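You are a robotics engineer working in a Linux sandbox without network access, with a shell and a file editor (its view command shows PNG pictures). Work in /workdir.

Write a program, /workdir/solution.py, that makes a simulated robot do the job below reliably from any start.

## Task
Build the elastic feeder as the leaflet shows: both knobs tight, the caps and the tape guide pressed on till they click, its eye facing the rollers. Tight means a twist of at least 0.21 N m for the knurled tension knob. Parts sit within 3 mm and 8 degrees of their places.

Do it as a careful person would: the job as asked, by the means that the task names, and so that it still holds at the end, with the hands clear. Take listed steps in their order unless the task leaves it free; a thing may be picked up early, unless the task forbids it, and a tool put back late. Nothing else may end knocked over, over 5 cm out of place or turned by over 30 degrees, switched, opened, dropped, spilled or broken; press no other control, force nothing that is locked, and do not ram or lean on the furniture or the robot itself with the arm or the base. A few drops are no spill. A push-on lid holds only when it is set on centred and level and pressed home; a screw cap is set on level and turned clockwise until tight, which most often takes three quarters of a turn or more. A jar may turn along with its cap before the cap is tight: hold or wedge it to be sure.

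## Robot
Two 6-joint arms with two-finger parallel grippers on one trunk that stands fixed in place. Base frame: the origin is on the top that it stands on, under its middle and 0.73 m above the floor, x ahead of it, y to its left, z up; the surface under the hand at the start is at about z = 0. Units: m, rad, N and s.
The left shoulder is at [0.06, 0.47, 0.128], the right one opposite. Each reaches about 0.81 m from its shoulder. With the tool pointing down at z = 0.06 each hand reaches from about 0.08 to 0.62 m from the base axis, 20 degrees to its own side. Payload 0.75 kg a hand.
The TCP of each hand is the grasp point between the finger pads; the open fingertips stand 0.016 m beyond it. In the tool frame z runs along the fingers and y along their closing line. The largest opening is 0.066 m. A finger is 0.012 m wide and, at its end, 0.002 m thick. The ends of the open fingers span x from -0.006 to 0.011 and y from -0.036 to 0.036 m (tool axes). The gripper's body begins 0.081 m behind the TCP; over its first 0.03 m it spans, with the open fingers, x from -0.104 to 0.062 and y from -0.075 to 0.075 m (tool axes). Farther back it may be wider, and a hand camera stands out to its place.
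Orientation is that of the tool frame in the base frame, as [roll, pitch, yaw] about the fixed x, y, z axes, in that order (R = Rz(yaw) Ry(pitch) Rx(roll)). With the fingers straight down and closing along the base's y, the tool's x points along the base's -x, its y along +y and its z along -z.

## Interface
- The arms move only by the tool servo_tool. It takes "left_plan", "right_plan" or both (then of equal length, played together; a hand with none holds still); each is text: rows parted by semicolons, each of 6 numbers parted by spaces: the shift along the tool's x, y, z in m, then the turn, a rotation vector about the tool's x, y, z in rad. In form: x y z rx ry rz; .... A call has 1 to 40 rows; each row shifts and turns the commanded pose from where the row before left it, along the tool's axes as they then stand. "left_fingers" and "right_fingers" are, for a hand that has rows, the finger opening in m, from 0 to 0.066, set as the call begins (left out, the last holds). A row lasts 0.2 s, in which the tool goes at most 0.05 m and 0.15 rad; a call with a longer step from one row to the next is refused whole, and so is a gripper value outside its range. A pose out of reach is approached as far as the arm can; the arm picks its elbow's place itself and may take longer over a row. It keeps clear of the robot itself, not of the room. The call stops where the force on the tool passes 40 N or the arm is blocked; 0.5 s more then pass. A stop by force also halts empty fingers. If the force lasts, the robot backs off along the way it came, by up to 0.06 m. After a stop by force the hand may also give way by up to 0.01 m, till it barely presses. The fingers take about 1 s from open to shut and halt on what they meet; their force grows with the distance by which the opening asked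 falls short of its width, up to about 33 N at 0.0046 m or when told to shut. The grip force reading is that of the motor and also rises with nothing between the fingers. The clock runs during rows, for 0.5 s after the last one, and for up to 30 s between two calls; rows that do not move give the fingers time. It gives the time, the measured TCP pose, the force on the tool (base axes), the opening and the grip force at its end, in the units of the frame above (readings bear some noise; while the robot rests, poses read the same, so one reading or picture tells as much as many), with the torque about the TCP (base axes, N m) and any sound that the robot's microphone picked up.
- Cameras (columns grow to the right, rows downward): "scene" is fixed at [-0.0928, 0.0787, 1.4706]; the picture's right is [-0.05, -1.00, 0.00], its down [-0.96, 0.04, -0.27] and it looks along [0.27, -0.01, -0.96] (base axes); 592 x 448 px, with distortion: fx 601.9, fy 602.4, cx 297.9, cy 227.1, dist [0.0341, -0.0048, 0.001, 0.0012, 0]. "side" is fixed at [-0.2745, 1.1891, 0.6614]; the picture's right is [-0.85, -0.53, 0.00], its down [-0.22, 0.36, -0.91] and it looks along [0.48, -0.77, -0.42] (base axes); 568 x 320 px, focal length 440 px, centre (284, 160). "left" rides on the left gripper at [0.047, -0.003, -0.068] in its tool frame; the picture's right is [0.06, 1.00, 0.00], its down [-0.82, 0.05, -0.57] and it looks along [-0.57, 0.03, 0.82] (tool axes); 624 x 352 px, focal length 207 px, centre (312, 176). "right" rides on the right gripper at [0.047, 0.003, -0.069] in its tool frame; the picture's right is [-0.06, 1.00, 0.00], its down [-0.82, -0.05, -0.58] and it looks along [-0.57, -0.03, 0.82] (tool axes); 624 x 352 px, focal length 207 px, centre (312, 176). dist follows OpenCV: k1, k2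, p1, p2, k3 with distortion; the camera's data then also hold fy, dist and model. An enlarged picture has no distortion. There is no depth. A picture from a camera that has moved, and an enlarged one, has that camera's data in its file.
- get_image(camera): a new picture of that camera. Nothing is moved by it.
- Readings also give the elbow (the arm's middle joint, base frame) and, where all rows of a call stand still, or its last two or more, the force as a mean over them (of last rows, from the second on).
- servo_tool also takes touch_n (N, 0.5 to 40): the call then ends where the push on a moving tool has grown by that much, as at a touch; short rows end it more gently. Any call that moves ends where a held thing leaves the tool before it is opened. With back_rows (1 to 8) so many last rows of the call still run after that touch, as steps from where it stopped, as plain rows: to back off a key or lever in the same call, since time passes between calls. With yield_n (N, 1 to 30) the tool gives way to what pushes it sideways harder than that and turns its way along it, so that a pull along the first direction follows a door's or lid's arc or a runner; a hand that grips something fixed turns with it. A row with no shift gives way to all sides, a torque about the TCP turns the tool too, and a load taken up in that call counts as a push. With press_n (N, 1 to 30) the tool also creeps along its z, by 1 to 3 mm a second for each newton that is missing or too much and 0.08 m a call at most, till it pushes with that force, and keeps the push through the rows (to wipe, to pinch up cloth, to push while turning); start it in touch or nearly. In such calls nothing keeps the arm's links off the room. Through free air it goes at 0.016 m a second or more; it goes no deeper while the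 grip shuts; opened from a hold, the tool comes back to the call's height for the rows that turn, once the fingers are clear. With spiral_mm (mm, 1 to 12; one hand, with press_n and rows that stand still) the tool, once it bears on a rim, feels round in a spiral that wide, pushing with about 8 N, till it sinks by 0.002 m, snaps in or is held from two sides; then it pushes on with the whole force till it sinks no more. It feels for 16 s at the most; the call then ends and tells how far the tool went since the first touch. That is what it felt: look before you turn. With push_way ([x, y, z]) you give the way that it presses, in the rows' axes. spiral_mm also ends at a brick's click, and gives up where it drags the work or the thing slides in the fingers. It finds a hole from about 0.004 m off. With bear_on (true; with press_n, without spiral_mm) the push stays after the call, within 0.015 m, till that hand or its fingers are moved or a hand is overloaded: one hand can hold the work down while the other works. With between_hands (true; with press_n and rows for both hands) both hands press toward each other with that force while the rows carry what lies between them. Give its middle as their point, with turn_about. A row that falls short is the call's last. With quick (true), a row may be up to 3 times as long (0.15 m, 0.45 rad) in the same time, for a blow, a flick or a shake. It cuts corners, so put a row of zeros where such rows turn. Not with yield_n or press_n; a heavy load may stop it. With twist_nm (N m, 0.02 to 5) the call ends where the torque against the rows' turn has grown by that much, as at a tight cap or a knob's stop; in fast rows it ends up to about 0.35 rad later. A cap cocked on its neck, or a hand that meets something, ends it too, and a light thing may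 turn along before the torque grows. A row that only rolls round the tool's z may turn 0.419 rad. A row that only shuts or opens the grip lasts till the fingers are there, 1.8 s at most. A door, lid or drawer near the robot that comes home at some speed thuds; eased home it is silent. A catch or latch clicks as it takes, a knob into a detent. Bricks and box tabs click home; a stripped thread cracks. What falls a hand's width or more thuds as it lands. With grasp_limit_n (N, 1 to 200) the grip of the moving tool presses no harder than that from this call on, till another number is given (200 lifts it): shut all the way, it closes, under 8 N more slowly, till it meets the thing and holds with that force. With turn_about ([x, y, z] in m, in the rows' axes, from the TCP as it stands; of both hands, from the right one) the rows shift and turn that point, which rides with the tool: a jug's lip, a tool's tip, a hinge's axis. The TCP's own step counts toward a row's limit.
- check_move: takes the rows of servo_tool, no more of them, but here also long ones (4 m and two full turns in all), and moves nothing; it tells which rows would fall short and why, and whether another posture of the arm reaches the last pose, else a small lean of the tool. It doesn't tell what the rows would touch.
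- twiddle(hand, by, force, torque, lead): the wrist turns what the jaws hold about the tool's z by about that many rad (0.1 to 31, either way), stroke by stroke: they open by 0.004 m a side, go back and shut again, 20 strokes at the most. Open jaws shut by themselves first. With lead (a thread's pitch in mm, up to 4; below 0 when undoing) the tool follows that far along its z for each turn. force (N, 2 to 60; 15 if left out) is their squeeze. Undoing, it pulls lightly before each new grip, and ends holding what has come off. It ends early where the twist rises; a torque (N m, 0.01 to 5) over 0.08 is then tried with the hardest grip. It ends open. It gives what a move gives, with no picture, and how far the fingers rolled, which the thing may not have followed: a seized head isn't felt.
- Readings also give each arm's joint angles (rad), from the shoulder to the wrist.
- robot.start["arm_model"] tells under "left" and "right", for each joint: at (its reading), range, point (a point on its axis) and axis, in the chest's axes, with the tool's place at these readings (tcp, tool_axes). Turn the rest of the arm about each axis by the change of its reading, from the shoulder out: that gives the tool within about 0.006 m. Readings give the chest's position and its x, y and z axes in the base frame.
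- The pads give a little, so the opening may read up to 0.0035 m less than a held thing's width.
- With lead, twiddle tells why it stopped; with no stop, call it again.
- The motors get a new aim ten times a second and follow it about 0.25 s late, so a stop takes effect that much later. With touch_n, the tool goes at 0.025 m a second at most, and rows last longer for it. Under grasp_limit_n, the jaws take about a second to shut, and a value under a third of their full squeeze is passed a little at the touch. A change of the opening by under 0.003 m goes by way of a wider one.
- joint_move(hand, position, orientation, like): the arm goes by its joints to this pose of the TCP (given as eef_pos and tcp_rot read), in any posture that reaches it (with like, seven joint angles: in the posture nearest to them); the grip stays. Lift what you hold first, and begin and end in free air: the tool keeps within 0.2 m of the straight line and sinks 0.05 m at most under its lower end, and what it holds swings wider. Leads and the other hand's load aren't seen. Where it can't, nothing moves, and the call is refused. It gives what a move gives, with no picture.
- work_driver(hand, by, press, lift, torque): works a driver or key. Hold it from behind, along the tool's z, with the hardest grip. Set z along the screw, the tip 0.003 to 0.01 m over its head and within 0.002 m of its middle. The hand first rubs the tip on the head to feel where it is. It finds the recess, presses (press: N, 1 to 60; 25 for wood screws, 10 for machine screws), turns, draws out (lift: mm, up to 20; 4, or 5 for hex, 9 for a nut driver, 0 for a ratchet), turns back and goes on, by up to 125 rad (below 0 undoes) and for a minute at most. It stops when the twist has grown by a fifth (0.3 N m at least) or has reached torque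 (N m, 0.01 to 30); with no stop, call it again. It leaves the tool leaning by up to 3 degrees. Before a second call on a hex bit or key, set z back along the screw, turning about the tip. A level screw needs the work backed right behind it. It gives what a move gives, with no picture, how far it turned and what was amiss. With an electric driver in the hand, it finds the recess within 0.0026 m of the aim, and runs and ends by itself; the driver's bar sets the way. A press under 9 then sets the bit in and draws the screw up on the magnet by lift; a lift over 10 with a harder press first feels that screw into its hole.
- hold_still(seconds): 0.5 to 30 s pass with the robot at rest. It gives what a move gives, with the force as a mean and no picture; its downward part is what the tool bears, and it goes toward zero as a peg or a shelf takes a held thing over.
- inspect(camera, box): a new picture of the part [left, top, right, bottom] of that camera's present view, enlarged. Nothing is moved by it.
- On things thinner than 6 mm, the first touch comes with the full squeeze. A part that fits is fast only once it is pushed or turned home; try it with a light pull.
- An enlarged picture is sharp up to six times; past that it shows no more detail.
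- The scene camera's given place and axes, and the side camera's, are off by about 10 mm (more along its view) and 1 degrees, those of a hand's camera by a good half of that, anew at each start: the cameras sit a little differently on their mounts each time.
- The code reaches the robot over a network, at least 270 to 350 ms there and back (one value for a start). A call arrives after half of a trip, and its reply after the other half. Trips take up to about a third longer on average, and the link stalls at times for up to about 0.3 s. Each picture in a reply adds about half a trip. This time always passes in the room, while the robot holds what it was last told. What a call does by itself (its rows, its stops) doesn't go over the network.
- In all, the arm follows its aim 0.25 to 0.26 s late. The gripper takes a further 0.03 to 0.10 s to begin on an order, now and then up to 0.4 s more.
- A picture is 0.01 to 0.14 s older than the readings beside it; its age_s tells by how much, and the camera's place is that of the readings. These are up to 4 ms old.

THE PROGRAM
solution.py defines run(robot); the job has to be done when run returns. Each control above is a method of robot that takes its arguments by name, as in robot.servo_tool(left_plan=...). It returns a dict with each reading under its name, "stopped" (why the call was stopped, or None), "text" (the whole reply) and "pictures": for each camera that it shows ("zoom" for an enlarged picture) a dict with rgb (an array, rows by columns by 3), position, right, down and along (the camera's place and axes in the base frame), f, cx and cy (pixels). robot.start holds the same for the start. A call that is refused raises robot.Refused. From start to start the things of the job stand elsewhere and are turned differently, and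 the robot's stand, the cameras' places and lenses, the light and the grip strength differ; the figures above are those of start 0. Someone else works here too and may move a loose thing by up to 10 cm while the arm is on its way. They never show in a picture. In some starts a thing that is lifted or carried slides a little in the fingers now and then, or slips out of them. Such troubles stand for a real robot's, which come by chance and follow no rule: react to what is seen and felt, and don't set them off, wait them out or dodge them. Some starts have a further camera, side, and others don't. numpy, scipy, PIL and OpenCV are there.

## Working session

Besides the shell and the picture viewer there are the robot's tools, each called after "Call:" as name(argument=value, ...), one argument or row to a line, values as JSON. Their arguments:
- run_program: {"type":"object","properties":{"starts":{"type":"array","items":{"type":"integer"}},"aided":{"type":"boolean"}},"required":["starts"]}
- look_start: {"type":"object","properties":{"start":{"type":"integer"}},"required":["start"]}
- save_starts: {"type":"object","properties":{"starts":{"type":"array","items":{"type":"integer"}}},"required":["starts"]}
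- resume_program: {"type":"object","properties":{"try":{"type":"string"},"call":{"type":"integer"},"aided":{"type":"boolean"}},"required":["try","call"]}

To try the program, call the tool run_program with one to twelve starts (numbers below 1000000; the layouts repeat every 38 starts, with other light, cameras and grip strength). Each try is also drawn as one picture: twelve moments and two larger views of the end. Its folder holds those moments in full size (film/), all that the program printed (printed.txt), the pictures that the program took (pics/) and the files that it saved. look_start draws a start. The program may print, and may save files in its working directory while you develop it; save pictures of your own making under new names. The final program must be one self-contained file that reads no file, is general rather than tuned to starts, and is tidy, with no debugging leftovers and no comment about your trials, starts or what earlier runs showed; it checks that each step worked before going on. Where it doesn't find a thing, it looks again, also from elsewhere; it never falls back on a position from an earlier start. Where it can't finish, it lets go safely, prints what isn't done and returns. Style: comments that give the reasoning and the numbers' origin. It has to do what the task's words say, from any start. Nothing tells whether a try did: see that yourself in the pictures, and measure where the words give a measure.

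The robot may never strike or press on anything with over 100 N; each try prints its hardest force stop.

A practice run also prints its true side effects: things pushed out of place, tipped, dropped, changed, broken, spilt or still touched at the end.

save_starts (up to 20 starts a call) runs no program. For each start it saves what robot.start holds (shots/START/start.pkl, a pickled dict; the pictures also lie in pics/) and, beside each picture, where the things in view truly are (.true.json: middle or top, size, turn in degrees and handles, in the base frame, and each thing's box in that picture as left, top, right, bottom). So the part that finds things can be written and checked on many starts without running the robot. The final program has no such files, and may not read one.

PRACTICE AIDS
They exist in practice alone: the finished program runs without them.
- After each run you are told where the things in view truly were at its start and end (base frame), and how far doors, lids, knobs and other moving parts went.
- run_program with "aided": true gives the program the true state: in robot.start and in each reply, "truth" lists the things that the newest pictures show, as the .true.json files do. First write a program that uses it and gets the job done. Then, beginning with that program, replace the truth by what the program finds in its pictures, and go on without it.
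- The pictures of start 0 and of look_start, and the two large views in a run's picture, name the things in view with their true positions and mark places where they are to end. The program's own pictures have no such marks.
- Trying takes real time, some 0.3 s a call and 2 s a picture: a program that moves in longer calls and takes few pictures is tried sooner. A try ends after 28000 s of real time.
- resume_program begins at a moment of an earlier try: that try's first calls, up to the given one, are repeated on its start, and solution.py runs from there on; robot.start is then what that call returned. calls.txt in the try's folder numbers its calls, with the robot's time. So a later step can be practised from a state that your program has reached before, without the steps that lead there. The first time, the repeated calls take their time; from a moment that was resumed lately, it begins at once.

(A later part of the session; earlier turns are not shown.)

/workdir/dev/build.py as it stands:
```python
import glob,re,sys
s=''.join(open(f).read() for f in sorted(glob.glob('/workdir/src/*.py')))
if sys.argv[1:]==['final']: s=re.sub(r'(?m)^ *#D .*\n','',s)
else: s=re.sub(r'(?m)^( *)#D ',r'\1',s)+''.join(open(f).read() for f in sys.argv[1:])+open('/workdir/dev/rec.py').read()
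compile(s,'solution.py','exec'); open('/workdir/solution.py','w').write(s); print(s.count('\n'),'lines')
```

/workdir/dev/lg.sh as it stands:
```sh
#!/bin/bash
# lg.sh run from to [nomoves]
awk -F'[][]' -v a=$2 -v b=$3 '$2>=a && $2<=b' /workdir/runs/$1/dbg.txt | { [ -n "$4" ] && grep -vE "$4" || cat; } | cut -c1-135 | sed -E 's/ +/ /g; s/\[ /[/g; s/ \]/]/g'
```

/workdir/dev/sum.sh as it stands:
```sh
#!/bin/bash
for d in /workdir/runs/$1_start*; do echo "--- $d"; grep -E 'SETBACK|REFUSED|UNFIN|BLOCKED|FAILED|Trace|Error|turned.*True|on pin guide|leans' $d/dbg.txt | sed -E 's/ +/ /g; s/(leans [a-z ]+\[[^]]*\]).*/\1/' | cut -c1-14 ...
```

```bash
cd /workdir/dev; ./lg.sh 036_start37 60 112 'sight' | head -60
```

```text
[60] . r 33 [359. -264. 232.] err [-2.1 -0.5 -3.5] F [-0. 0. -2.] w 66.2 t [0. 0. -4. 0.] 
[61] . r 0 [358. -259. 219.] err [-0.1 -1.2 -0.9] F [0. 0. 2.] w 66.2 t [0. 0. -4. 0.] 
[63] . r 33 [114. -757. 313.] err [0.4 0.6 -4.9] F [1. -0. -2.] w 66.2 t [0. 0. -3. 0.] 
[64] . r 0 [120. -759. 300.] err [-0.2 1.5 0.3] F [-1. -0. 2.] w 66.2 t [0. 0. -3. 0.] 
[68] new bridge [0.568 -0.376] 0.92 []
[68] == the bridge on the middle pin right cost 10.2 via [0.5676 -0.3765] [0.568 -0.376] tilt 0.00 lean 0.0
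[69] . r 37 [569. -384. 93.] err [-0.7 -0.4 -3.4] F [-1. 0. -2.] w 41.1 t [0. 0. -3. 0.] 
[70] . r 0 [569. -379. 82.] err [0.4 -0.7 -1.2] F [0. -1. 2.] w 41.1 t [0. 0. -3. 0.] 
[73] leans bridge [0.95] []
[73] measure bridge [-0.4 0.8] yaw 37 z 0.2 0.95
[74] . r 5 [568. -379. 78.] err [-0.6 -0.5 -4.9] F [1. 0. 1.] w 0.3 t [0. 0. -2. 0.] 
[75] . r 0 [556. -391. 42.] err [0.9 -0.3 -1.6] F [6. 1. 0.] w 0.3 t [0. 0. -2. 0.] 
[76] . r 0 [554. -385. 31.] err [0.7 0.1 -0.3] F [2. 0. 1.] w 0.3 t [0. 0. -2. 0.] 
[77] . r 10 [573. -371. 29.] err [0.6 -0.7 -2.2] F [-6. -1. -1.] w 0.3 t [0. 0. -2. 0.] 
[78] . r 3 [573. -370. 68.] err [0.6 0.6 -3.2] F [-0. -1. -2.] w 0.3 t [0. 0. -2. 0.] 
[78] == the bridge on the middle pin right cost 0.7 direct [0.577 -0.365] tilt 0.00 lean 0.0
[79] . r 4 [580. -374. 95.] err [-0.2 -2.3 -1.5] F [-1. 0. -2.] w 37.9 t [0. 0. -2. 0.] 
[80] . r 0 [579. -367. 83.] err [0.8 -0.5 -0.3] F [1. 0. 2.] w 37.9 t [0. 0. -2. 0.] 
[83] leans bridge [0.94] []
[83] measure bridge [0. 0.] yaw 37 z -0.0 0.94
[84] . r 0 [577. -375. 43.] err [-0.3 0.7 -0.1] F [2. 0. 1.] w 37.9 t [-0. 1. -2. -1.] 
[85] . r 0 [576. -369. 30.] err [0.2 0.5 -0.5] F [1. 0. 3.] w 37.9 t [-0. 1. -2. -1.] 
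[86] measure bridge [-0.2 0.2] yaw 37 z -0.0 0.92
[87] . r 0 [575. -369. 18.] err [-0.5 0.8 -0.] F [1. -0. 1.] w 37.9 t [-0. 1. -1. -1.] 
[88] . r 5 [575. -369. 16.] err [-0.7 0.7 -1.6] F [2. -0. 6.] w 20.9 t [-0. 1. -1. -1.] 
[89] load bridge [1.7 -0.1 16.6] moved [0.2 -0.7 -0.2] [0.1 -0. -0.] 0.9
[90] . r 23 [348. -76. 105.] err [0.2 -1.4 -2.2] F [-0. 0. -3.] w 20.9 t [-0. 1. -1. -1.] 
[91] . r 0 [343. -71. 96.] err [-0.6 0.3 0.5] F [1. 2. 2.] w 20.9 t [-0. 1. -1. -1.] 
[92] load bridge [1.6 -0.2 18.9] moved [0.1 0.1 -2.3] [-0.1 0.1 0.] 0.85
[93] base right surprise 2.0 [346. -6.7 -94.1] [0.4 -0.5 0.5 0.1 0.1 0.1]
[93] offset [-0.06 0.19] miss 0.25 over entry 14.5 [-0.2 -0.2 0.1]
[94] . r 0 [347. -74. 95.] err [-0.6 0.5 -2.7] F [4. 5. -0.] w 20.9 t [-0. 0. -2. 1.] 
[95] . r 0 [343. -71. 86.] err [0.5 -0.1 0.4] F [2. 2. 0.] w 20.9 t [-0. 0. -2. 1.] 
[96] load bridge [1.5 -0.1 19.1] moved [-0.1 0.1 -0.1] [0. 0. -0.] 0.82
[97] base right surprise 1.0 [345.9 -6.5 -94.1] [0.3 -0.2 0.4 0. 0.1 0.1]
[97] offset [0.66 0.18] miss 0.75 over entry 2.8 [-0.1 -0.2 0.1]
[98] . r 0 [347. -75. 93.] err [-0.5 -0.4 -4.7] F [-0. 0. -3.] w 20.9 t [0. 1. -2. 3.] 
[99] . r 0 [343. -70. 85.] err [0.2 0.5 -0.8] F [2. 2. 0.] w 20.9 t [0. 1. -2. 3.] 
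[100] load bridge [1.6 0. 18.9] moved [-0.2 -0.1 0.2] [-0. 0. 0.1] 0.83
[101] base right surprise 1.2 [345.9 -6.5 -94.1] [0.3 -0.1 0.5 0.1 0.1 0.]
[101] offset [-0.36 -0.56] miss 0.74 over entry 4.2 [-0.4 0.1 0.2]
[102] . r 0 [348. -75. 93.] err [0. -0.4 -4.3] F [-0. -1. -3.] w 20.9 t [0. 0. -1. 4.] 
[103] . r 0 [343. -71. 85.] err [0.5 -0.3 -0.2] F [1. 1. 1.] w 20.9 t [0. 0. -1. 4.] 
[104] load bridge [1.6 0.1 19.1] moved [-0. -0. -0.2] [-0.1 0. -0.1] 0.83
[105] base right surprise 0.4 [345.9 -6.4 -94.1] [-0.1 -0.1 0.3 0. 0. 0.]
[105] offset [0.93 0.69] miss 1.35 over entry 4.7 [-0.3 0. -0.3]
[106] . r 0 [347. -74. 94.] err [-0.8 -0.1 -3.6] F [-0. -0. -3.] w 20.9 t [-0. 1. -1. -1.] 
[107] . r 0 [343. -70. 86.] err [0.1 0.2 0.1] F [0. 1. 1.] w 20.9 t [-0. 1. -1. -1.] 
[108] load bridge [1.7 0.1 19.] moved [-0.1 -0.1 0.1] [-0.1 0. -0.] 0.84
[109] base right surprise 0.2 [345.9 -6.4 -94.1] [0. 0.1 0.1 0. 0. 0.]
[109] offset [0.55 0.25] miss 0.70 over entry 5.6 [-0.1 -0.1 0.1]
[110] . r 0 [343. -70. 74.] err [-0.2 0.6 0.2] F [-0. 0. 1.] w 20.9 t [-0. 1. -1. -1.] 
[110] entered bridge -5.8 
[111] load bridge [1.7 0.1 19.2] moved [0.1 -0. -0.3] [0. -0. -0.] 0.83
[112] base right surprise 0.3 [345.9 -6.4 -94.1] [-0. 0. 0.3 0. 0. -0.]
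[112] offset [0.25 -0.28] miss 0.44 over entry -7.1 [-0.1 -0.1 0.1]
```

```bash
cd /workdir; cp -r src src_v12; python dev/build.py
```

```text
2385 lines
```

Call:
run_program(
  starts=[303,304,305,306,307,308,309,310,311,312,313,314],
)

```text
start 303: the program ran to its end; ended at 1642 s after 910 calls; force stops 0; side effects: none; picture: runs/037_start303/film.png
truly, at the start (base frame, m): feeder base middle [0.34, -0.008, 0.052], turned -94.0 degrees; brake pad middle [0.467, 0.078, 0.004], turned -122.0 degrees; spool plate middle [0.439, 0.266, 0.005], turned -110.0 degrees; black elastic spool middle [0.217, 0.346, 0.026], turned -104.0 degrees; spool collar middle [0.291, 0.18, 0.006], turned -146.0 degrees; brake pad middle [0.506, 0.42, 0.004], turned 5.0 degrees; spool plate middle [0.156, 0.117, 0.005], turned -121.0 degrees; white elastic spool middle [0.342, 0.312, 0.026], turned 134.0 degrees; spool collar middle [0.515, 0.305, 0.006], turned 13.0 degrees; small roller middle [0.34, -0.287, 0.015], turned -26.0 degrees; large roller middle [0.393, -0.349, 0.015], turned -88.0 degrees; small roller middle [0.466, -0.038, 0.015], turned -107.0 degrees; roller bridge middle [0.586, -0.39, 0.005], turned 23.0 degrees; knurled tension knob middle [0.278, -0.434, 0.008], turned -40.0 degrees; knurled tension knob middle [0.216, -0.327, 0.008], turned 28.0 degrees; pin cap middle [0.513, -0.341, 0.009], turned 10.0 degrees
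truly, at the end (base frame, m): feeder base middle [0.34, -0.008, 0.052], turned -94.0 degrees; brake pad middle [0.354, 0.009, 0.017], turned -127.0 degrees; spool plate middle [0.36, 0.089, 0.025], turned -134.0 degrees; black elastic spool middle [0.36, 0.089, 0.056], turned -118.0 degrees; spool collar middle [0.354, 0.009, 0.088], turned -152.0 degrees; spool plate middle [0.354, 0.009, 0.025], turned -95.0 degrees; white elastic spool middle [0.353, 0.01, 0.056], turned 110.0 degrees; spool collar middle [0.36, 0.09, 0.088], turned -2.0 degrees; small roller middle [0.293, -0.068, 0.028], turned -9.0 degrees; large roller middle [0.335, -0.071, 0.028], turned -71.0 degrees; small roller middle [0.377, -0.074, 0.028], turned -175.0 degrees; roller bridge middle [0.336, -0.071, 0.048], turned -95.0 degrees; knurled tension knob middle [0.36, 0.089, 0.101], turned 28.0 degrees; knurled tension knob middle [0.353, 0.009, 0.101], turned -98.0 degrees; pin cap middle [0.377, -0.075, 0.061], turned 29.0 degrees; pin cap middle [0.293, -0.068, 0.061], turned -9.0 degrees
The feeder is built.

start 304: the program ran to its end; ended at 1544 s after 868 calls; force stops 0; side effects: none; picture: runs/037_start304/film.png
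truly, at the start (base frame, m): feeder base middle [0.325, 0.04, 0.052], turned -90.0 degrees; brake pad middle [0.458, -0.072, 0.004], turned 61.0 degrees; spool plate middle [0.439, 0.291, 0.005], turned 10.0 degrees; black elastic spool middle [0.28, 0.525, 0.026], turned -174.0 degrees; spool collar middle [0.484, 0.085, 0.006], turned -25.0 degrees; brake pad middle [0.339, 0.405, 0.004], turned 49.0 degrees; spool plate middle [0.599, 0.422, 0.005], turned -106.0 degrees; white elastic spool middle [0.631, 0.327, 0.026], turned -9.0 degrees; spool collar middle [0.33, 0.237, 0.006], turned -53.0 degrees; small roller middle [0.217, -0.057, 0.015], turned -146.0 degrees; large roller middle [0.464, -0.245, 0.015], turned -86.0 degrees; small roller middle [0.377, -0.317, 0.015], turned -4.0 degrees; roller bridge middle [0.208, -0.329, 0.005], turned 16.0 degrees; knurled tension knob middle [0.255, -0.227, 0.008], turned -74.0 degrees; knurled tension knob middle [0.309, -0.137, 0.008], turned -93.0 degrees; pin cap middle [0.418, -0.179, 0.009], turned 156.0 degrees
truly, at the end (base frame, m): feeder base middle [0.325, 0.04, 0.052], turned -90.0 degrees; spool plate middle [0.338, 0.138, 0.025], turned -10.0 degrees; black elastic spool middle [0.337, 0.138, 0.056], turned 126.0 degrees; spool collar middle [0.337, 0.058, 0.088], turned 53.0 degrees; brake pad middle [0.338, 0.138, 0.017], turned 10.0 degrees; spool plate middle [0.338, 0.058, 0.025], turned -158.0 degrees; white elastic spool middle [0.337, 0.058, 0.056], turned 129.0 degrees; spool collar middle [0.338, 0.138, 0.088], turned -64.0 degrees; small roller middle [0.283, -0.023, 0.028], turned -136.0 degrees; large roller middle [0.324, -0.024, 0.028], turned -75.0 degrees; small roller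 middle [0.367, -0.023, 0.028], turned -4.0 degrees; roller bridge middle [0.325, -0.024, 0.048], turned -90.0 degrees; knurled tension knob middle [0.337, 0.138, 0.101], turned -50.0 degrees; knurled tension knob middle [0.337, 0.058, 0.101], turned -117.0 degrees; pin cap middle [0.283, -0.024, 0.061], turned -174.0 degrees; pin cap middle [0.367, -0.024, 0.061], turned 32.0 degrees
The feeder is built.

start 305: the program ran to its end; ended at 1669 s after 944 calls; force stops 0; side effects: none; picture: runs/037_start305/film.png
truly, at the start (base frame, m): feeder base middle [0.285, 0.086, 0.052], turned -84.0 degrees; brake pad middle [0.326, 0.422, 0.004], turned 92.0 degrees; spool plate middle [0.143, 0.252, 0.005], turned -42.0 degrees; black elastic spool middle [0.429, 0.386, 0.026], turned 108.0 degrees; spool collar middle [0.426, 0.106, 0.006], turned -91.0 degrees; brake pad middle [0.524, 0.355, 0.004], turned 80.0 degrees; spool plate middle [0.351, 0.292, 0.005], turned -154.0 degrees; white elastic spool middle [0.208, 0.392, 0.026], turned -172.0 degrees; spool collar middle [0.411, 0.018, 0.006], turned -16.0 degrees; small roller middle [0.165, -0.046, 0.015], turned -132.0 degrees; large roller middle [0.522, -0.32, 0.015], turned 55.0 degrees; small roller middle [0.469, 0.171, 0.015], turned -151.0 degrees; roller bridge middle [0.281, -0.243, 0.005], turned -23.0 degrees; knurled tension knob middle [0.367, -0.211, 0.008], turned -103.0 degrees; knurled tension knob middle [0.445, -0.337, 0.008], turned -23.0 degrees; pin cap middle [0.392, -0.066, 0.009], turned 47.0 degrees
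truly, at the end (base frame, m): feeder base middle [0.285, 0.086, 0.052], turned -84.0 degrees; brake pad middle [0.287, 0.184, 0.017], turned 49.0 degrees; spool plate middle [0.296, 0.105, 0.025], turned -25.0 degrees; black elastic spool middle [0.287, 0.184, 0.056], turned 64.0 degrees; spool collar middle [0.287, 0.185, 0.088], turned -104.0 degrees; brake pad middle [0.296, 0.105, 0.017], turned -73.0 degrees; spool plate middle [0.287, 0.184, 0.025], turned -178.0 degrees; white elastic spool middle [0.295, 0.105, 0.056], turned 176.0 degrees; spool collar middle [0.296, 0.105, 0.088], turned -21.0 degrees; small roller middle [0.25, 0.019, 0.028], turned -146.0 degrees; large roller middle [0.292, 0.023, 0.028], turned 91.0 degrees; small roller middle [0.333, 0.027, 0.028], turned -133.0 degrees; roller bridge middle [0.292, 0.022, 0.048], turned -84.0 degrees; knurled tension knob middle [0.295, 0.105, 0.101], turned -84.0 degrees; knurled tension knob middle [0.287, 0.185, 0.101], turned 29.0 degrees; pin cap middle [0.25, 0.018, 0.061], turned 102.0 degrees
The feeder is built.

start 306: the program ran to its end; ended at 1585 s after 835 calls; force stops 0; side effects: none; picture: runs/037_start306/film.png
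truly, at the start (base frame, m): feeder base middle [0.239, -0.016, 0.052], turned 108.0 degrees; brake pad middle [0.388, 0.155, 0.004], turned 170.0 degrees; spool plate middle [0.348, 0.457, 0.005], turned 101.0 degrees; black elastic spool middle [0.192, 0.188, 0.026], turned -98.0 degrees; spool collar middle [0.261, 0.249, 0.006], turned -49.0 degrees; brake pad middle [0.423, 0.038, 0.004], turned 130.0 degrees; spool plate middle [0.405, 0.264, 0.005], turned 140.0 degrees; white elastic spool middle [0.576, 0.331, 0.026], turned 86.0 degrees; spool collar middle [0.399, 0.366, 0.006], turned 77.0 degrees; small roller middle [0.39, -0.31, 0.015], turned -4.0 degrees; large roller middle [0.409, -0.092, 0.015], turned -168.0 degrees; small roller middle [0.5, -0.38, 0.015], turned 38.0 degrees; roller bridge middle [0.32, -0.416, 0.005], turned 2.0 degrees; knurled tension knob middle [0.576, -0.278, 0.008], turned 142.0 degrees; knurled tension knob middle [0.144, -0.261, 0.008], turned 126.0 degrees; pin cap middle [0.301, -0.195, 0.009], turned 107.0 degrees
truly, at the end (base frame, m): feeder base middle [0.238, -0.016, 0.052], turned 108.0 degrees; spool plate middle [0.233, -0.038, 0.025], turned 28.0 degrees; black elastic spool middle [0.257, -0.113, 0.056], turned -92.0 degrees; spool collar middle [0.232, -0.038, 0.088], turned -72.0 degrees; brake pad middle [0.257, -0.113, 0.017], turned 166.0 degrees; spool plate middle [0.257, -0.113, 0.025], turned 158.0 degrees; white elastic spool middle [0.233, -0.036, 0.056], turned -107.0 degrees; spool collar middle [0.257, -0.113, 0.088], turned 65.0 degrees; small roller middle [0.179, 0.032, 0.028], turned -17.0 degrees; large roller middle [0.219, 0.045, 0.028], turned -160.0 degrees; small roller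 middle [0.259, 0.058, 0.028], turned 86.0 degrees; roller bridge middle [0.218, 0.044, 0.048], turned -72.0 degrees; knurled tension knob middle [0.232, -0.037, 0.101], turned 75.0 degrees; knurled tension knob middle [0.257, -0.113, 0.101], turned 90.0 degrees; pin cap middle [0.179, 0.032, 0.061], turned 114.0 degrees; pin cap middle [0.259, 0.058, 0.061], turned 95.0 degrees
The feeder is built.

start 307: the program ran to its end; ended at 1756 s after 958 calls; force stops 0; side effects: none; picture: runs/037_start307/film.png
truly, at the start (base frame, m): feeder base middle [0.188, 0.092, 0.052], turned 93.0 degrees; brake pad middle [0.381, 0.482, 0.004], turned 180.0 degrees; spool plate middle [0.431, -0.032, 0.005], turned 87.0 degrees; black elastic spool middle [0.385, 0.392, 0.026], turned 114.0 degrees; spool collar middle [0.339, 0.278, 0.006], turned 150.0 degrees; brake pad middle [0.529, 0.335, 0.004], turned 118.0 degrees; spool plate middle [0.453, 0.25, 0.005], turned 75.0 degrees; white elastic spool middle [0.272, 0.288, 0.026], turned 167.0 degrees; spool collar middle [0.312, 0.387, 0.006], turned -145.0 degrees; small roller middle [0.327, 0.056, 0.015], turned 41.0 degrees; large roller middle [0.477, -0.258, 0.015], turned -50.0 degrees; small roller middle [0.44, 0.055, 0.015], turned 80.0 degrees; roller bridge middle [0.352, -0.139, 0.005], turned -75.0 degrees; knurled tension knob middle [0.253, -0.431, 0.008], turned -18.0 degrees; knurled tension knob middle [0.362, -0.078, 0.008], turned 1.0 degrees; pin cap middle [0.369, -0.237, 0.009], turned -99.0 degrees
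truly, at the end (base frame, m): feeder base middle [0.188, 0.092, 0.052], turned 93.0 degrees; brake pad middle [0.18, -0.007, 0.017], turned 103.0 degrees; spool plate middle [0.177, 0.074, 0.025], turned 99.0 degrees; black elastic spool middle [0.181, -0.007, 0.056], turned 58.0 degrees; spool collar middle [0.181, -0.006, 0.088], turned 113.0 degrees; brake pad middle [0.177, 0.074, 0.017], turned 130.0 degrees; spool plate middle [0.181, -0.007, 0.025], turned 48.0 degrees; white elastic spool middle [0.177, 0.074, 0.056], turned 131.0 degrees; spool collar middle [0.177, 0.073, 0.088], turned 157.0 degrees; small roller middle [0.143, 0.153, 0.028], turned 75.0 degrees; large roller middle [0.185, 0.156, 0.028], turned 12.0 degrees; small roller middle [0.226, 0.158, 0.028], turned 53.0 degrees; roller bridge middle [0.185, 0.156, 0.048], turned 93.0 degrees; knurled tension knob middle [0.176, 0.074, 0.101], turned 151.0 degrees; knurled tension knob middle [0.18, -0.006, 0.101], turned -3.0 degrees; pin cap middle [0.226, 0.158, 0.061], turned -106.0 degrees
The feeder is built.

start 308: the program ran to its end; ended at 1660 s after 882 calls; force stops 0; side effects: none; picture: runs/037_start308/film.png
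truly, at the start (base frame, m): feeder base middle [0.201, 0.061, 0.052], turned -71.0 degrees; brake pad middle [0.346, 0.181, 0.004], turned -156.0 degrees; spool plate middle [0.487, 0.459, 0.005], turned 56.0 degrees; black elastic spool middle [0.37, 0.343, 0.026], turned -41.0 degrees; spool collar middle [0.271, 0.381, 0.006], turned 68.0 degrees; brake pad middle [0.403, 0.223, 0.004], turned 70.0 degrees; spool plate middle [0.497, 0.348, 0.005], turned 110.0 degrees; white elastic spool middle [0.271, 0.566, 0.026], turned 42.0 degrees; spool collar middle [0.456, 0.089, 0.006], turned -126.0 degrees; small roller middle [0.468, 0.156, 0.015], turned 79.0 degrees; large roller middle [0.363, -0.072, 0.015], turned 83.0 degrees; small roller middle [0.344, 0.087, 0.015], turned -16.0 degrees; roller bridge middle [0.343, -0.286, 0.005], turned -168.0 degrees; knurled tension knob middle [0.462, -0.145, 0.008], turned -82.0 degrees; knurled tension knob middle [0.231, -0.169, 0.008], turned 17.0 degrees; pin cap middle [0.395, 0.115, 0.009], turned 94.0 degrees
truly, at the end (base frame, m): feeder base middle [0.201, 0.061, 0.052], turned -71.0 degrees; brake pad middle [0.181, 0.157, 0.017], turned -177.0 degrees; spool plate middle [0.207, 0.082, 0.025], turned -36.0 degrees; black elastic spool middle [0.181, 0.157, 0.056], turned -92.0 degrees; spool collar middle [0.207, 0.081, 0.088], turned 27.0 degrees; brake pad middle [0.207, 0.081, 0.017], turned 37.0 degrees; spool plate middle [0.181, 0.157, 0.025], turned 39.0 degrees; white elastic spool middle [0.207, 0.081, 0.056], turned -49.0 degrees; spool collar middle [0.181, 0.157, 0.088], turned -147.0 degrees; small roller middle [0.182, -0.014, 0.028], turned 37.0 degrees; large roller middle [0.221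, 0.0, 0.028], turned 91.0 degrees; small roller middle [0.261, 0.013, 0.028], turned 32.0 degrees; roller bridge middle [0.222, 0.0, 0.048], turned 108.0 degrees; knurled tension knob middle [0.181, 0.157, 0.101], turned -99.0 degrees; knurled tension knob middle [0.206, 0.082, 0.101], turned 9.0 degrees; pin cap middle [0.261, 0.013, 0.061], turned 74.0 degrees
The feeder is built.

start 309: the program ran to its end; ended at 1656 s after 907 calls; force stops 0; side effects: none; picture: runs/037_start309/film.png
truly, at the start (base frame, m): feeder base middle [0.209, 0.108, 0.052], turned -10.0 degrees; brake pad middle [0.457, 0.229, 0.004], turned 176.0 degrees; spool plate middle [0.366, 0.341, 0.005], turned 32.0 degrees; black elastic spool middle [0.485, 0.444, 0.026], turned -47.0 degrees; spool collar middle [0.402, 0.1, 0.006], turned 93.0 degrees; brake pad middle [0.219, 0.387, 0.004], turned -179.0 degrees; spool plate middle [0.157, 0.294, 0.005], turned -132.0 degrees; white elastic spool middle [0.387, 0.513, 0.026], turned 76.0 degrees; spool collar middle [0.468, 0.123, 0.006], turned -6.0 degrees; small roller middle [0.459, -0.315, 0.015], turned -37.0 degrees; large roller middle [0.527, -0.204, 0.015], turned 155.0 degrees; small roller middle [0.138, -0.308, 0.015], turned 147.0 degrees; roller bridge middle [0.243, -0.026, 0.005], turned 80.0 degrees; knurled tension knob middle [0.161, -0.108, 0.008], turned 145.0 degrees; knurled tension knob middle [0.583, -0.16, 0.008], turned -110.0 degrees; pin cap middle [0.367, -0.024, 0.009], turned -58.0 degrees
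truly, at the end (base frame, m): feeder base middle [0.209, 0.108, 0.052], turned -10.0 degrees; brake pad middle [0.114, 0.136, 0.017], turned -176.0 degrees; spool plate middle [0.115, 0.135, 0.025], turned -36.0 degrees; black elastic spool middle [0.114, 0.136, 0.056], turned -126.0 degrees; spool collar middle [0.114, 0.136, 0.088], turned 54.0 degrees; brake pad middle [0.193, 0.122, 0.017], turned 143.0 degrees; spool plate middle [0.193, 0.122, 0.025], turned -142.0 degrees; white elastic spool middle [0.193, 0.122, 0.056], turned 16.0 degrees; spool collar middle [0.193, 0.122, 0.088], turned 13.0 degrees; small roller middle [0.265, 0.056, 0.028], turned 35.0 degrees; large roller middle [0.273, 0.097, 0.028], turned -163.0 degrees; small roller middle [0.279, 0.139, 0.028], turned -84.0 degrees; roller bridge middle [0.272, 0.096, 0.048], turned -9.0 degrees; knurled tension knob middle [0.115, 0.136, 0.101], turned 120.0 degrees; knurled tension knob middle [0.193, 0.123, 0.101], turned -93.0 degrees; pin cap middle [0.279, 0.138, 0.061], turned -47.0 degrees
The feeder is built.

start 310: the program ran to its end; ended at 1666 s after 928 calls; force stops 0; side effects: none; picture: runs/037_start310/film.png
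truly, at the start (base frame, m): feeder base middle [0.31, 0.022, 0.052], turned -87.0 degrees; brake pad middle [0.43, 0.117, 0.004], turned -117.0 degrees; spool plate middle [0.238, 0.438, 0.005], turned -86.0 degrees; black elastic spool middle [0.604, 0.329, 0.026], turned 111.0 degrees; spool collar middle [0.352, 0.34, 0.006], turned 127.0 degrees; brake pad middle [0.401, 0.219, 0.004], turned -171.0 degrees; spool plate middle [0.317, 0.448, 0.005], turned 7.0 degrees; white elastic spool middle [0.192, 0.227, 0.026], turned 98.0 degrees; spool collar middle [0.496, 0.364, 0.006], turned 105.0 degrees; small roller middle [0.182, -0.291, 0.015], turned -154.0 degrees; large roller middle [0.252, -0.364, 0.015], turned 78.0 degrees; small roller middle [0.49, -0.088, 0.015], turned 38.0 degrees; roller bridge middle [0.42, -0.394, 0.005], turned -66.0 degrees; knurled tension knob middle [0.29, -0.174, 0.008], turned 97.0 degrees; knurled tension knob middle [0.342, -0.246, 0.008], turned -142.0 degrees; pin cap middle [0.412, 0.015, 0.009], turned 69.0 degrees
truly, at the end (base frame, m): feeder base middle [0.31, 0.022, 0.052], turned -87.0 degrees; brake pad middle [0.317, 0.12, 0.017], turned -124.0 degrees; spool plate middle [0.321, 0.04, 0.025], turned -134.0 degrees; black elastic spool middle [0.317, 0.12, 0.056], turned -64.0 degrees; spool collar middle [0.321, 0.039, 0.088], turned 89.0 degrees; brake pad middle [0.321, 0.04, 0.017], turned 175.0 degrees; spool plate middle [0.317, 0.12, 0.025], turned -40.0 degrees; white elastic spool middle [0.321, 0.04, 0.056], turned 101.0 degrees; spool collar middle [0.316, 0.12, 0.088], turned 63.0 degrees; small roller middle [0.271, -0.044, 0.028], turned -142.0 degrees; large roller middle [0.313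, -0.042, 0.028], turned 44.0 degrees; small roller middle [0.354, -0.04, 0.028], turned 16.0 degrees; roller bridge middle [0.312, -0.042, 0.048], turned 93.0 degrees; knurled tension knob middle [0.321, 0.04, 0.101], turned 87.0 degrees; knurled tension knob middle [0.317, 0.12, 0.101], turned -107.0 degrees; pin cap middle [0.271, -0.045, 0.061], turned 51.0 degrees
The feeder is built.

start 311: the program ran to its end; ended at 1560 s after 866 calls; force stops 0; side effects: none; picture: runs/037_start311/film.png
truly, at the start (base frame, m): feeder base middle [0.234, 0.006, 0.052], turned -116.0 degrees; brake pad middle [0.425, 0.018, 0.004], turned 176.0 degrees; spool plate middle [0.545, 0.283, 0.005], turned 1.0 degrees; black elastic spool middle [0.398, 0.241, 0.026], turned -60.0 degrees; spool collar middle [0.407, 0.164, 0.006], turned 57.0 degrees; brake pad middle [0.405, 0.109, 0.004], turned -101.0 degrees; spool plate middle [0.367, 0.429, 0.005], turned -52.0 degrees; white elastic spool middle [0.246, 0.38, 0.026], turned -70.0 degrees; spool collar middle [0.427, 0.339, 0.006], turned 89.0 degrees; small roller middle [0.525, -0.38, 0.015], turned -158.0 degrees; large roller middle [0.435, -0.038, 0.015], turned -80.0 degrees; small roller middle [0.428, -0.422, 0.015], turned 5.0 degrees; roller bridge middle [0.397, -0.186, 0.005], turned -81.0 degrees; knurled tension knob middle [0.445, -0.36, 0.008], turned 15.0 degrees; knurled tension knob middle [0.396, -0.247, 0.008], turned 86.0 degrees; pin cap middle [0.19, -0.317, 0.009], turned 86.0 degrees
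truly, at the end (base frame, m): feeder base middle [0.234, 0.006, 0.052], turned -116.0 degrees; brake pad middle [0.253, 0.016, 0.017], turned 159.0 degrees; spool plate middle [0.289, 0.088, 0.025], turned -46.0 degrees; black elastic spool middle [0.289, 0.088, 0.056], turned -87.0 degrees; spool collar middle [0.289, 0.088, 0.088], turned 41.0 degrees; brake pad middle [0.289, 0.088, 0.017], turned -94.0 degrees; spool plate middle [0.253, 0.016, 0.025], turned -107.0 degrees; white elastic spool middle [0.253, 0.016, 0.056], turned -126.0 degrees; spool collar middle [0.253, 0.016, 0.088], turned 40.0 degrees; small roller middle [0.169, -0.033, 0.028], turned -104.0 degrees; large roller middle [0.206, -0.051, 0.028], turned 131.0 degrees; small roller middle [0.243, -0.07, 0.028], turned 119.0 degrees; roller bridge middle [0.207, -0.052, 0.048], turned 64.0 degrees; knurled tension knob middle [0.288, 0.088, 0.101], turned 49.0 degrees; knurled tension knob middle [0.253, 0.017, 0.101], turned 97.0 degrees; pin cap middle [0.244, -0.07, 0.061], turned 100.0 degrees
The feeder is built.

start 312: the program ran to its end; ended at 1621 s after 942 calls; force stops 0; side effects: none; picture: runs/037_start312/film.png
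truly, at the start (base frame, m): feeder base middle [0.225, 0.04, 0.052], turned -90.0 degrees; brake pad middle [0.283, 0.329, 0.004], turned -34.0 degrees; spool plate middle [0.279, 0.506, 0.005], turned -103.0 degrees; black elastic spool middle [0.183, 0.288, 0.026], turned 31.0 degrees; spool collar middle [0.352, -0.005, 0.006], turned -125.0 degrees; brake pad middle [0.263, 0.249, 0.004], turned 147.0 degrees; spool plate middle [0.432, 0.319, 0.005], turned 18.0 degrees; white elastic spool middle [0.192, 0.398, 0.026], turned -73.0 degrees; spool collar middle [0.335, 0.133, 0.006], turned 12.0 degrees; small roller middle [0.354, -0.379, 0.015], turned -129.0 degrees; large roller middle [0.351, 0.186, 0.015], turned 158.0 degrees; small roller middle [0.361, -0.326, 0.015], turned -50.0 degrees; roller bridge middle [0.325, -0.158, 0.005], turned -97.0 degrees; knurled tension knob middle [0.397, -0.259, 0.008], turned 98.0 degrees; knurled tension knob middle [0.374, -0.1, 0.008], turned 35.0 degrees; pin cap middle [0.255, -0.454, 0.009], turned 86.0 degrees
truly, at the end (base frame, m): feeder base middle [0.225, 0.04, 0.052], turned -90.0 degrees; brake pad middle [0.237, 0.137, 0.017], turned -64.0 degrees; spool plate middle [0.237, 0.138, 0.025], turned -173.0 degrees; black elastic spool middle [0.238, 0.138, 0.056], turned 42.0 degrees; spool collar middle [0.237, 0.058, 0.088], turned -136.0 degrees; brake pad middle [0.237, 0.057, 0.017], turned 125.0 degrees; spool plate middle [0.237, 0.058, 0.025], turned 58.0 degrees; white elastic spool middle [0.237, 0.058, 0.056], turned -122.0 degrees; spool collar middle [0.237, 0.138, 0.088], turned 2.0 degrees; small roller middle [0.183, -0.023, 0.028], turned -87.0 degrees; large roller middle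 [0.225, -0.024, 0.028], turned 155.0 degrees; small roller middle [0.267, -0.023, 0.028], turned -41.0 degrees; roller bridge middle [0.226, -0.024, 0.048], turned -90.0 degrees; knurled tension knob middle [0.237, 0.138, 0.101], turned 136.0 degrees; knurled tension knob middle [0.237, 0.058, 0.101], turned 38.0 degrees; pin cap middle [0.267, -0.024, 0.061], turned 159.0 degrees
The feeder is built.

start 313: the program ran to its end; ended at 1787 s after 1021 calls; force stops 0; side effects: none; picture: runs/037_start313/film.png
truly, at the start (base frame, m): feeder base middle [0.202, 0.147, 0.052], turned 78.0 degrees; brake pad middle [0.42, 0.28, 0.004], turned 176.0 degrees; spool plate middle [0.398, 0.513, 0.005], turned 78.0 degrees; black elastic spool middle [0.214, 0.557, 0.026], turned -87.0 degrees; spool collar middle [0.416, -0.035, 0.006], turned -64.0 degrees; brake pad middle [0.408, 0.07, 0.004], turned -60.0 degrees; spool plate middle [0.432, 0.387, 0.005], turned 63.0 degrees; white elastic spool middle [0.23, 0.427, 0.026], turned -16.0 degrees; spool collar middle [0.329, 0.32, 0.006], turned 179.0 degrees; small roller middle [0.474, -0.176, 0.015], turned -77.0 degrees; large roller middle [0.36, -0.068, 0.015], turned 11.0 degrees; small roller middle [0.333, -0.129, 0.015], turned 40.0 degrees; roller bridge middle [0.191, -0.053, 0.005], turned 104.0 degrees; knurled tension knob middle [0.444, -0.376, 0.008], turned 47.0 degrees; knurled tension knob middle [0.242, -0.27, 0.008], turned 127.0 degrees; pin cap middle [0.479, -0.235, 0.009], turned -121.0 degrees
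truly, at the end (base frame, m): feeder base middle [0.202, 0.147, 0.052], turned 78.0 degrees; brake pad middle [0.187, 0.131, 0.017], turned 133.0 degrees; spool plate middle [0.186, 0.131, 0.025], turned 6.0 degrees; black elastic spool middle [0.17, 0.053, 0.056], turned 161.0 degrees; spool collar middle [0.186, 0.131, 0.088], turned -76.0 degrees; brake pad middle [0.17, 0.053, 0.017], turned -90.0 degrees; spool plate middle [0.17, 0.054, 0.025], turned 2.0 degrees; white elastic spool middle [0.186, 0.132, 0.056], turned -67.0 degrees; spool collar middle [0.17, 0.053, 0.088], turned 124.0 degrees; small roller middle [0.174, 0.218, 0.028], turned -18.0 degrees; large roller middle [0.215, 0.21, 0.028], turned 31.0 degrees; small roller middle [0.256, 0.201, 0.028], turned 8.0 degrees; roller bridge middle [0.216, 0.21, 0.048], turned 78.0 degrees; knurled tension knob middle [0.186, 0.132, 0.101], turned 88.0 degrees; knurled tension knob middle [0.17, 0.054, 0.101], turned 128.0 degrees; pin cap middle [0.174, 0.218, 0.061], turned -67.0 degrees
The feeder is built.

start 314: the program ran to its end; ended at 1723 s after 901 calls; force stops 0; side effects: none; picture: runs/037_start314/film.png
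truly, at the start (base frame, m): feeder base middle [0.247, 0.038, 0.052], turned 87.0 degrees; brake pad middle [0.247, 0.334, 0.004], turned -122.0 degrees; spool plate middle [0.403, 0.213, 0.005], turned 12.0 degrees; black elastic spool middle [0.097, 0.196, 0.026], turned 139.0 degrees; spool collar middle [0.408, 0.461, 0.006], turned -15.0 degrees; brake pad middle [0.361, 0.009, 0.004], turned 72.0 degrees; spool plate middle [0.39, 0.089, 0.005], turned 120.0 degrees; white elastic spool middle [0.102, 0.313, 0.026], turned 55.0 degrees; spool collar middle [0.406, 0.306, 0.006], turned 128.0 degrees; small roller middle [0.371, -0.218, 0.015], turned 62.0 degrees; large roller middle [0.14, -0.153, 0.015], turned -15.0 degrees; small roller middle [0.438, -0.015, 0.015], turned 127.0 degrees; roller bridge middle [0.243, -0.369, 0.005], turned 135.0 degrees; knurled tension knob middle [0.446, -0.211, 0.008], turned -18.0 degrees; knurled tension knob middle [0.388, -0.289, 0.008], turned 161.0 degrees; pin cap middle [0.518, -0.25, 0.009], turned -139.0 degrees
truly, at the end (base frame, m): feeder base middle [0.247, 0.038, 0.052], turned 87.0 degrees; brake pad middle [0.235, 0.02, 0.017], turned -154.0 degrees; spool plate middle [0.235, 0.021, 0.025], turned -20.0 degrees; black elastic spool middle [0.231, -0.059, 0.056], turned 146.0 degrees; spool collar middle [0.231, -0.059, 0.088], turned -89.0 degrees; brake pad middle [0.23, -0.059, 0.017], turned 81.0 degrees; spool plate middle [0.23, -0.059, 0.025], turned 106.0 degrees; white elastic spool middle [0.235, 0.021, 0.056], turned 11.0 degrees; spool collar middle [0.234, 0.021, 0.088], turned 93.0 degrees; small roller middle [0.209, 0.105, 0.028], turned 18.0 degrees; large roller middle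 [0.252, 0.102, 0.028], turned 32.0 degrees; small roller middle [0.293, 0.1, 0.028], turned -156.0 degrees; roller bridge middle [0.251, 0.102, 0.048], turned -93.0 degrees; knurled tension knob middle [0.234, 0.021, 0.101], turned 14.0 degrees; knurled tension knob middle [0.23, -0.059, 0.101], turned 174.0 degrees; pin cap middle [0.209, 0.105, 0.061], turned -92.0 degrees
The feeder is built.
```

```bash
cd /workdir/dev; ./sum.sh 037 | grep -v "leans\|otherwise than" | sed 's#/workdir/runs/##'
```

```text
--- 037_start303
[168] SETBACK the bridge slipped out
[317] on pin guide [0.1 0. 0.3] yaw 1.5 0.64
[732] turned 38.53 True [0.21 0.18 0.24 0.33 0.39 0.38]
[900] turned 38.64 True [0.14 0.15 0.17 0.14 0.27 0.29 0.25 0.17 0.16 0.28 0.35]
snaps: 3
--- 037_start304
[295] on pin guide [ 0.1 -0.1 -0.1] yaw 1.5 0.62
[722] turned 38.34 True [0.22 0.27 0.35 0.41 0.49]
[857] turned 38.47 True [0.28 0.22 0.29 0.38 0.39]
snaps: 3
--- 037_start305
[307] on pin guide [-0.1 -0. -0.2] yaw -1.5 0.56
[502] measure spool FAILED 0.25
[502] SETBACK the spool isn't where it was seen
[766] turned 38.78 True [0.22 0.29 0.32 0.37 0.36]
[934] turned 39.23 True [0.15 0.23 0.28 0.2 0.17 0.26 0.34 0.38 0.44]
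snaps: 3
--- 037_start306
[278] on pin guide [0.1 0. 0.2] yaw 3.0 0.61
[703] turned 38.54 True [0.23 0.32 0.31 0.41 0.46]
[824] turned 38.42 True [0.25 0.27 0.34 0.36 0.41]
snaps: 3
--- 037_start307
[362] on pin guide [ 0.3 -0.7 0.1] yaw 0.0 0.61
[811] turned 38.39 True [0.22 0.28 0.33 0.39 0.52]
[947] turned 38.55 True [0.22 0.28 0.36 0.32 0.26 0.14 0.35 0.48]
snaps: 3
--- 037_start308
[288] on pin guide [ 0.1 -0.4 -0. ] yaw -0.0 0.59
[744] turned 38.30 True [0.25 0.27 0.3 0.4 0.45]
[871] turned 38.50 True [0.2 0.23 0.26 0.22 0.21 0.29 0.36 0.42]
snaps: 3
--- 037_start309
[295] on pin guide [-0. 0. -0.1] yaw 0.0 0.59
[723] turned 38.56 True [0.26 0.24 0.19 0.17 0.26 0.31 0.41 0.4 ]
[896] turned 38.48 True [0.28 0.31 0.3 0.37 0.43]
snaps: 3
--- 037_start310
[83] SETBACK the small roller can't be made out in the hand
[113] SETBACK the large roller slipped out
[203] SETBACK the bridge slipped out
[345] on pin guide [ 0.1 -0.1 0.5] yaw -0.0 0.64
[797] turned 38.44 True [0.27 0.31 0.4 0.48]
[917] turned 38.41 True [0.21 0.28 0.33 0.2 0.33 0.4 ]
snaps: 3
--- 037_start311
[279] on pin guide [-0.1 -0. 0.5] yaw -3.0 0.59
[721] turned 38.30 True [0.18 0.23 0.27 0.38 0.42]
[855] turned 38.39 True [0.19 0.31 0.36 0.37 0.37]
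snaps: 3
--- 037_start312
[245] SETBACK the cap isn't the way up that was thought
[249] SETBACK the cap has gone
[318] on pin guide [ 0.2 -0. 0.2] yaw 1.5 0.65
[476] SETBACK the spool slipped out
[787] turned 38.59 True [0.19 0.24 0.31 0.3 0.26 0.16 0.33 0.42]
[931] turned 38.38 True [0.31 0.31 0.42 0.44]
snaps: 3
--- 037_start313
[338] on pin guide [0.2 0. 0.2] yaw 1.5 0.63
[498] entered spool 0.4 BLOCKED
[778] turned 38.76 True [0.22 0.29 0.3 0.28 0.26 0.18 0.18 0.3 0.4 0.44]
[795] SETBACK the knob slipped out
[806] SETBACK the knob isn't the way up that was thought
[1010] turned 38.40 True [0.24 0.3 0.35 0.4 ]
snaps: 3
--- 037_start314
[289] SETBACK the guide has gone
[351] on pin guide [0.2 0.2 0.1] yaw -1.5 0.6
[765] turned 38.30 True [0.33 0.38 0.39]
[890] turned 38.60 True [0.22 0.2 0.29 0.32 0.36 0.42]
snaps: 3
```

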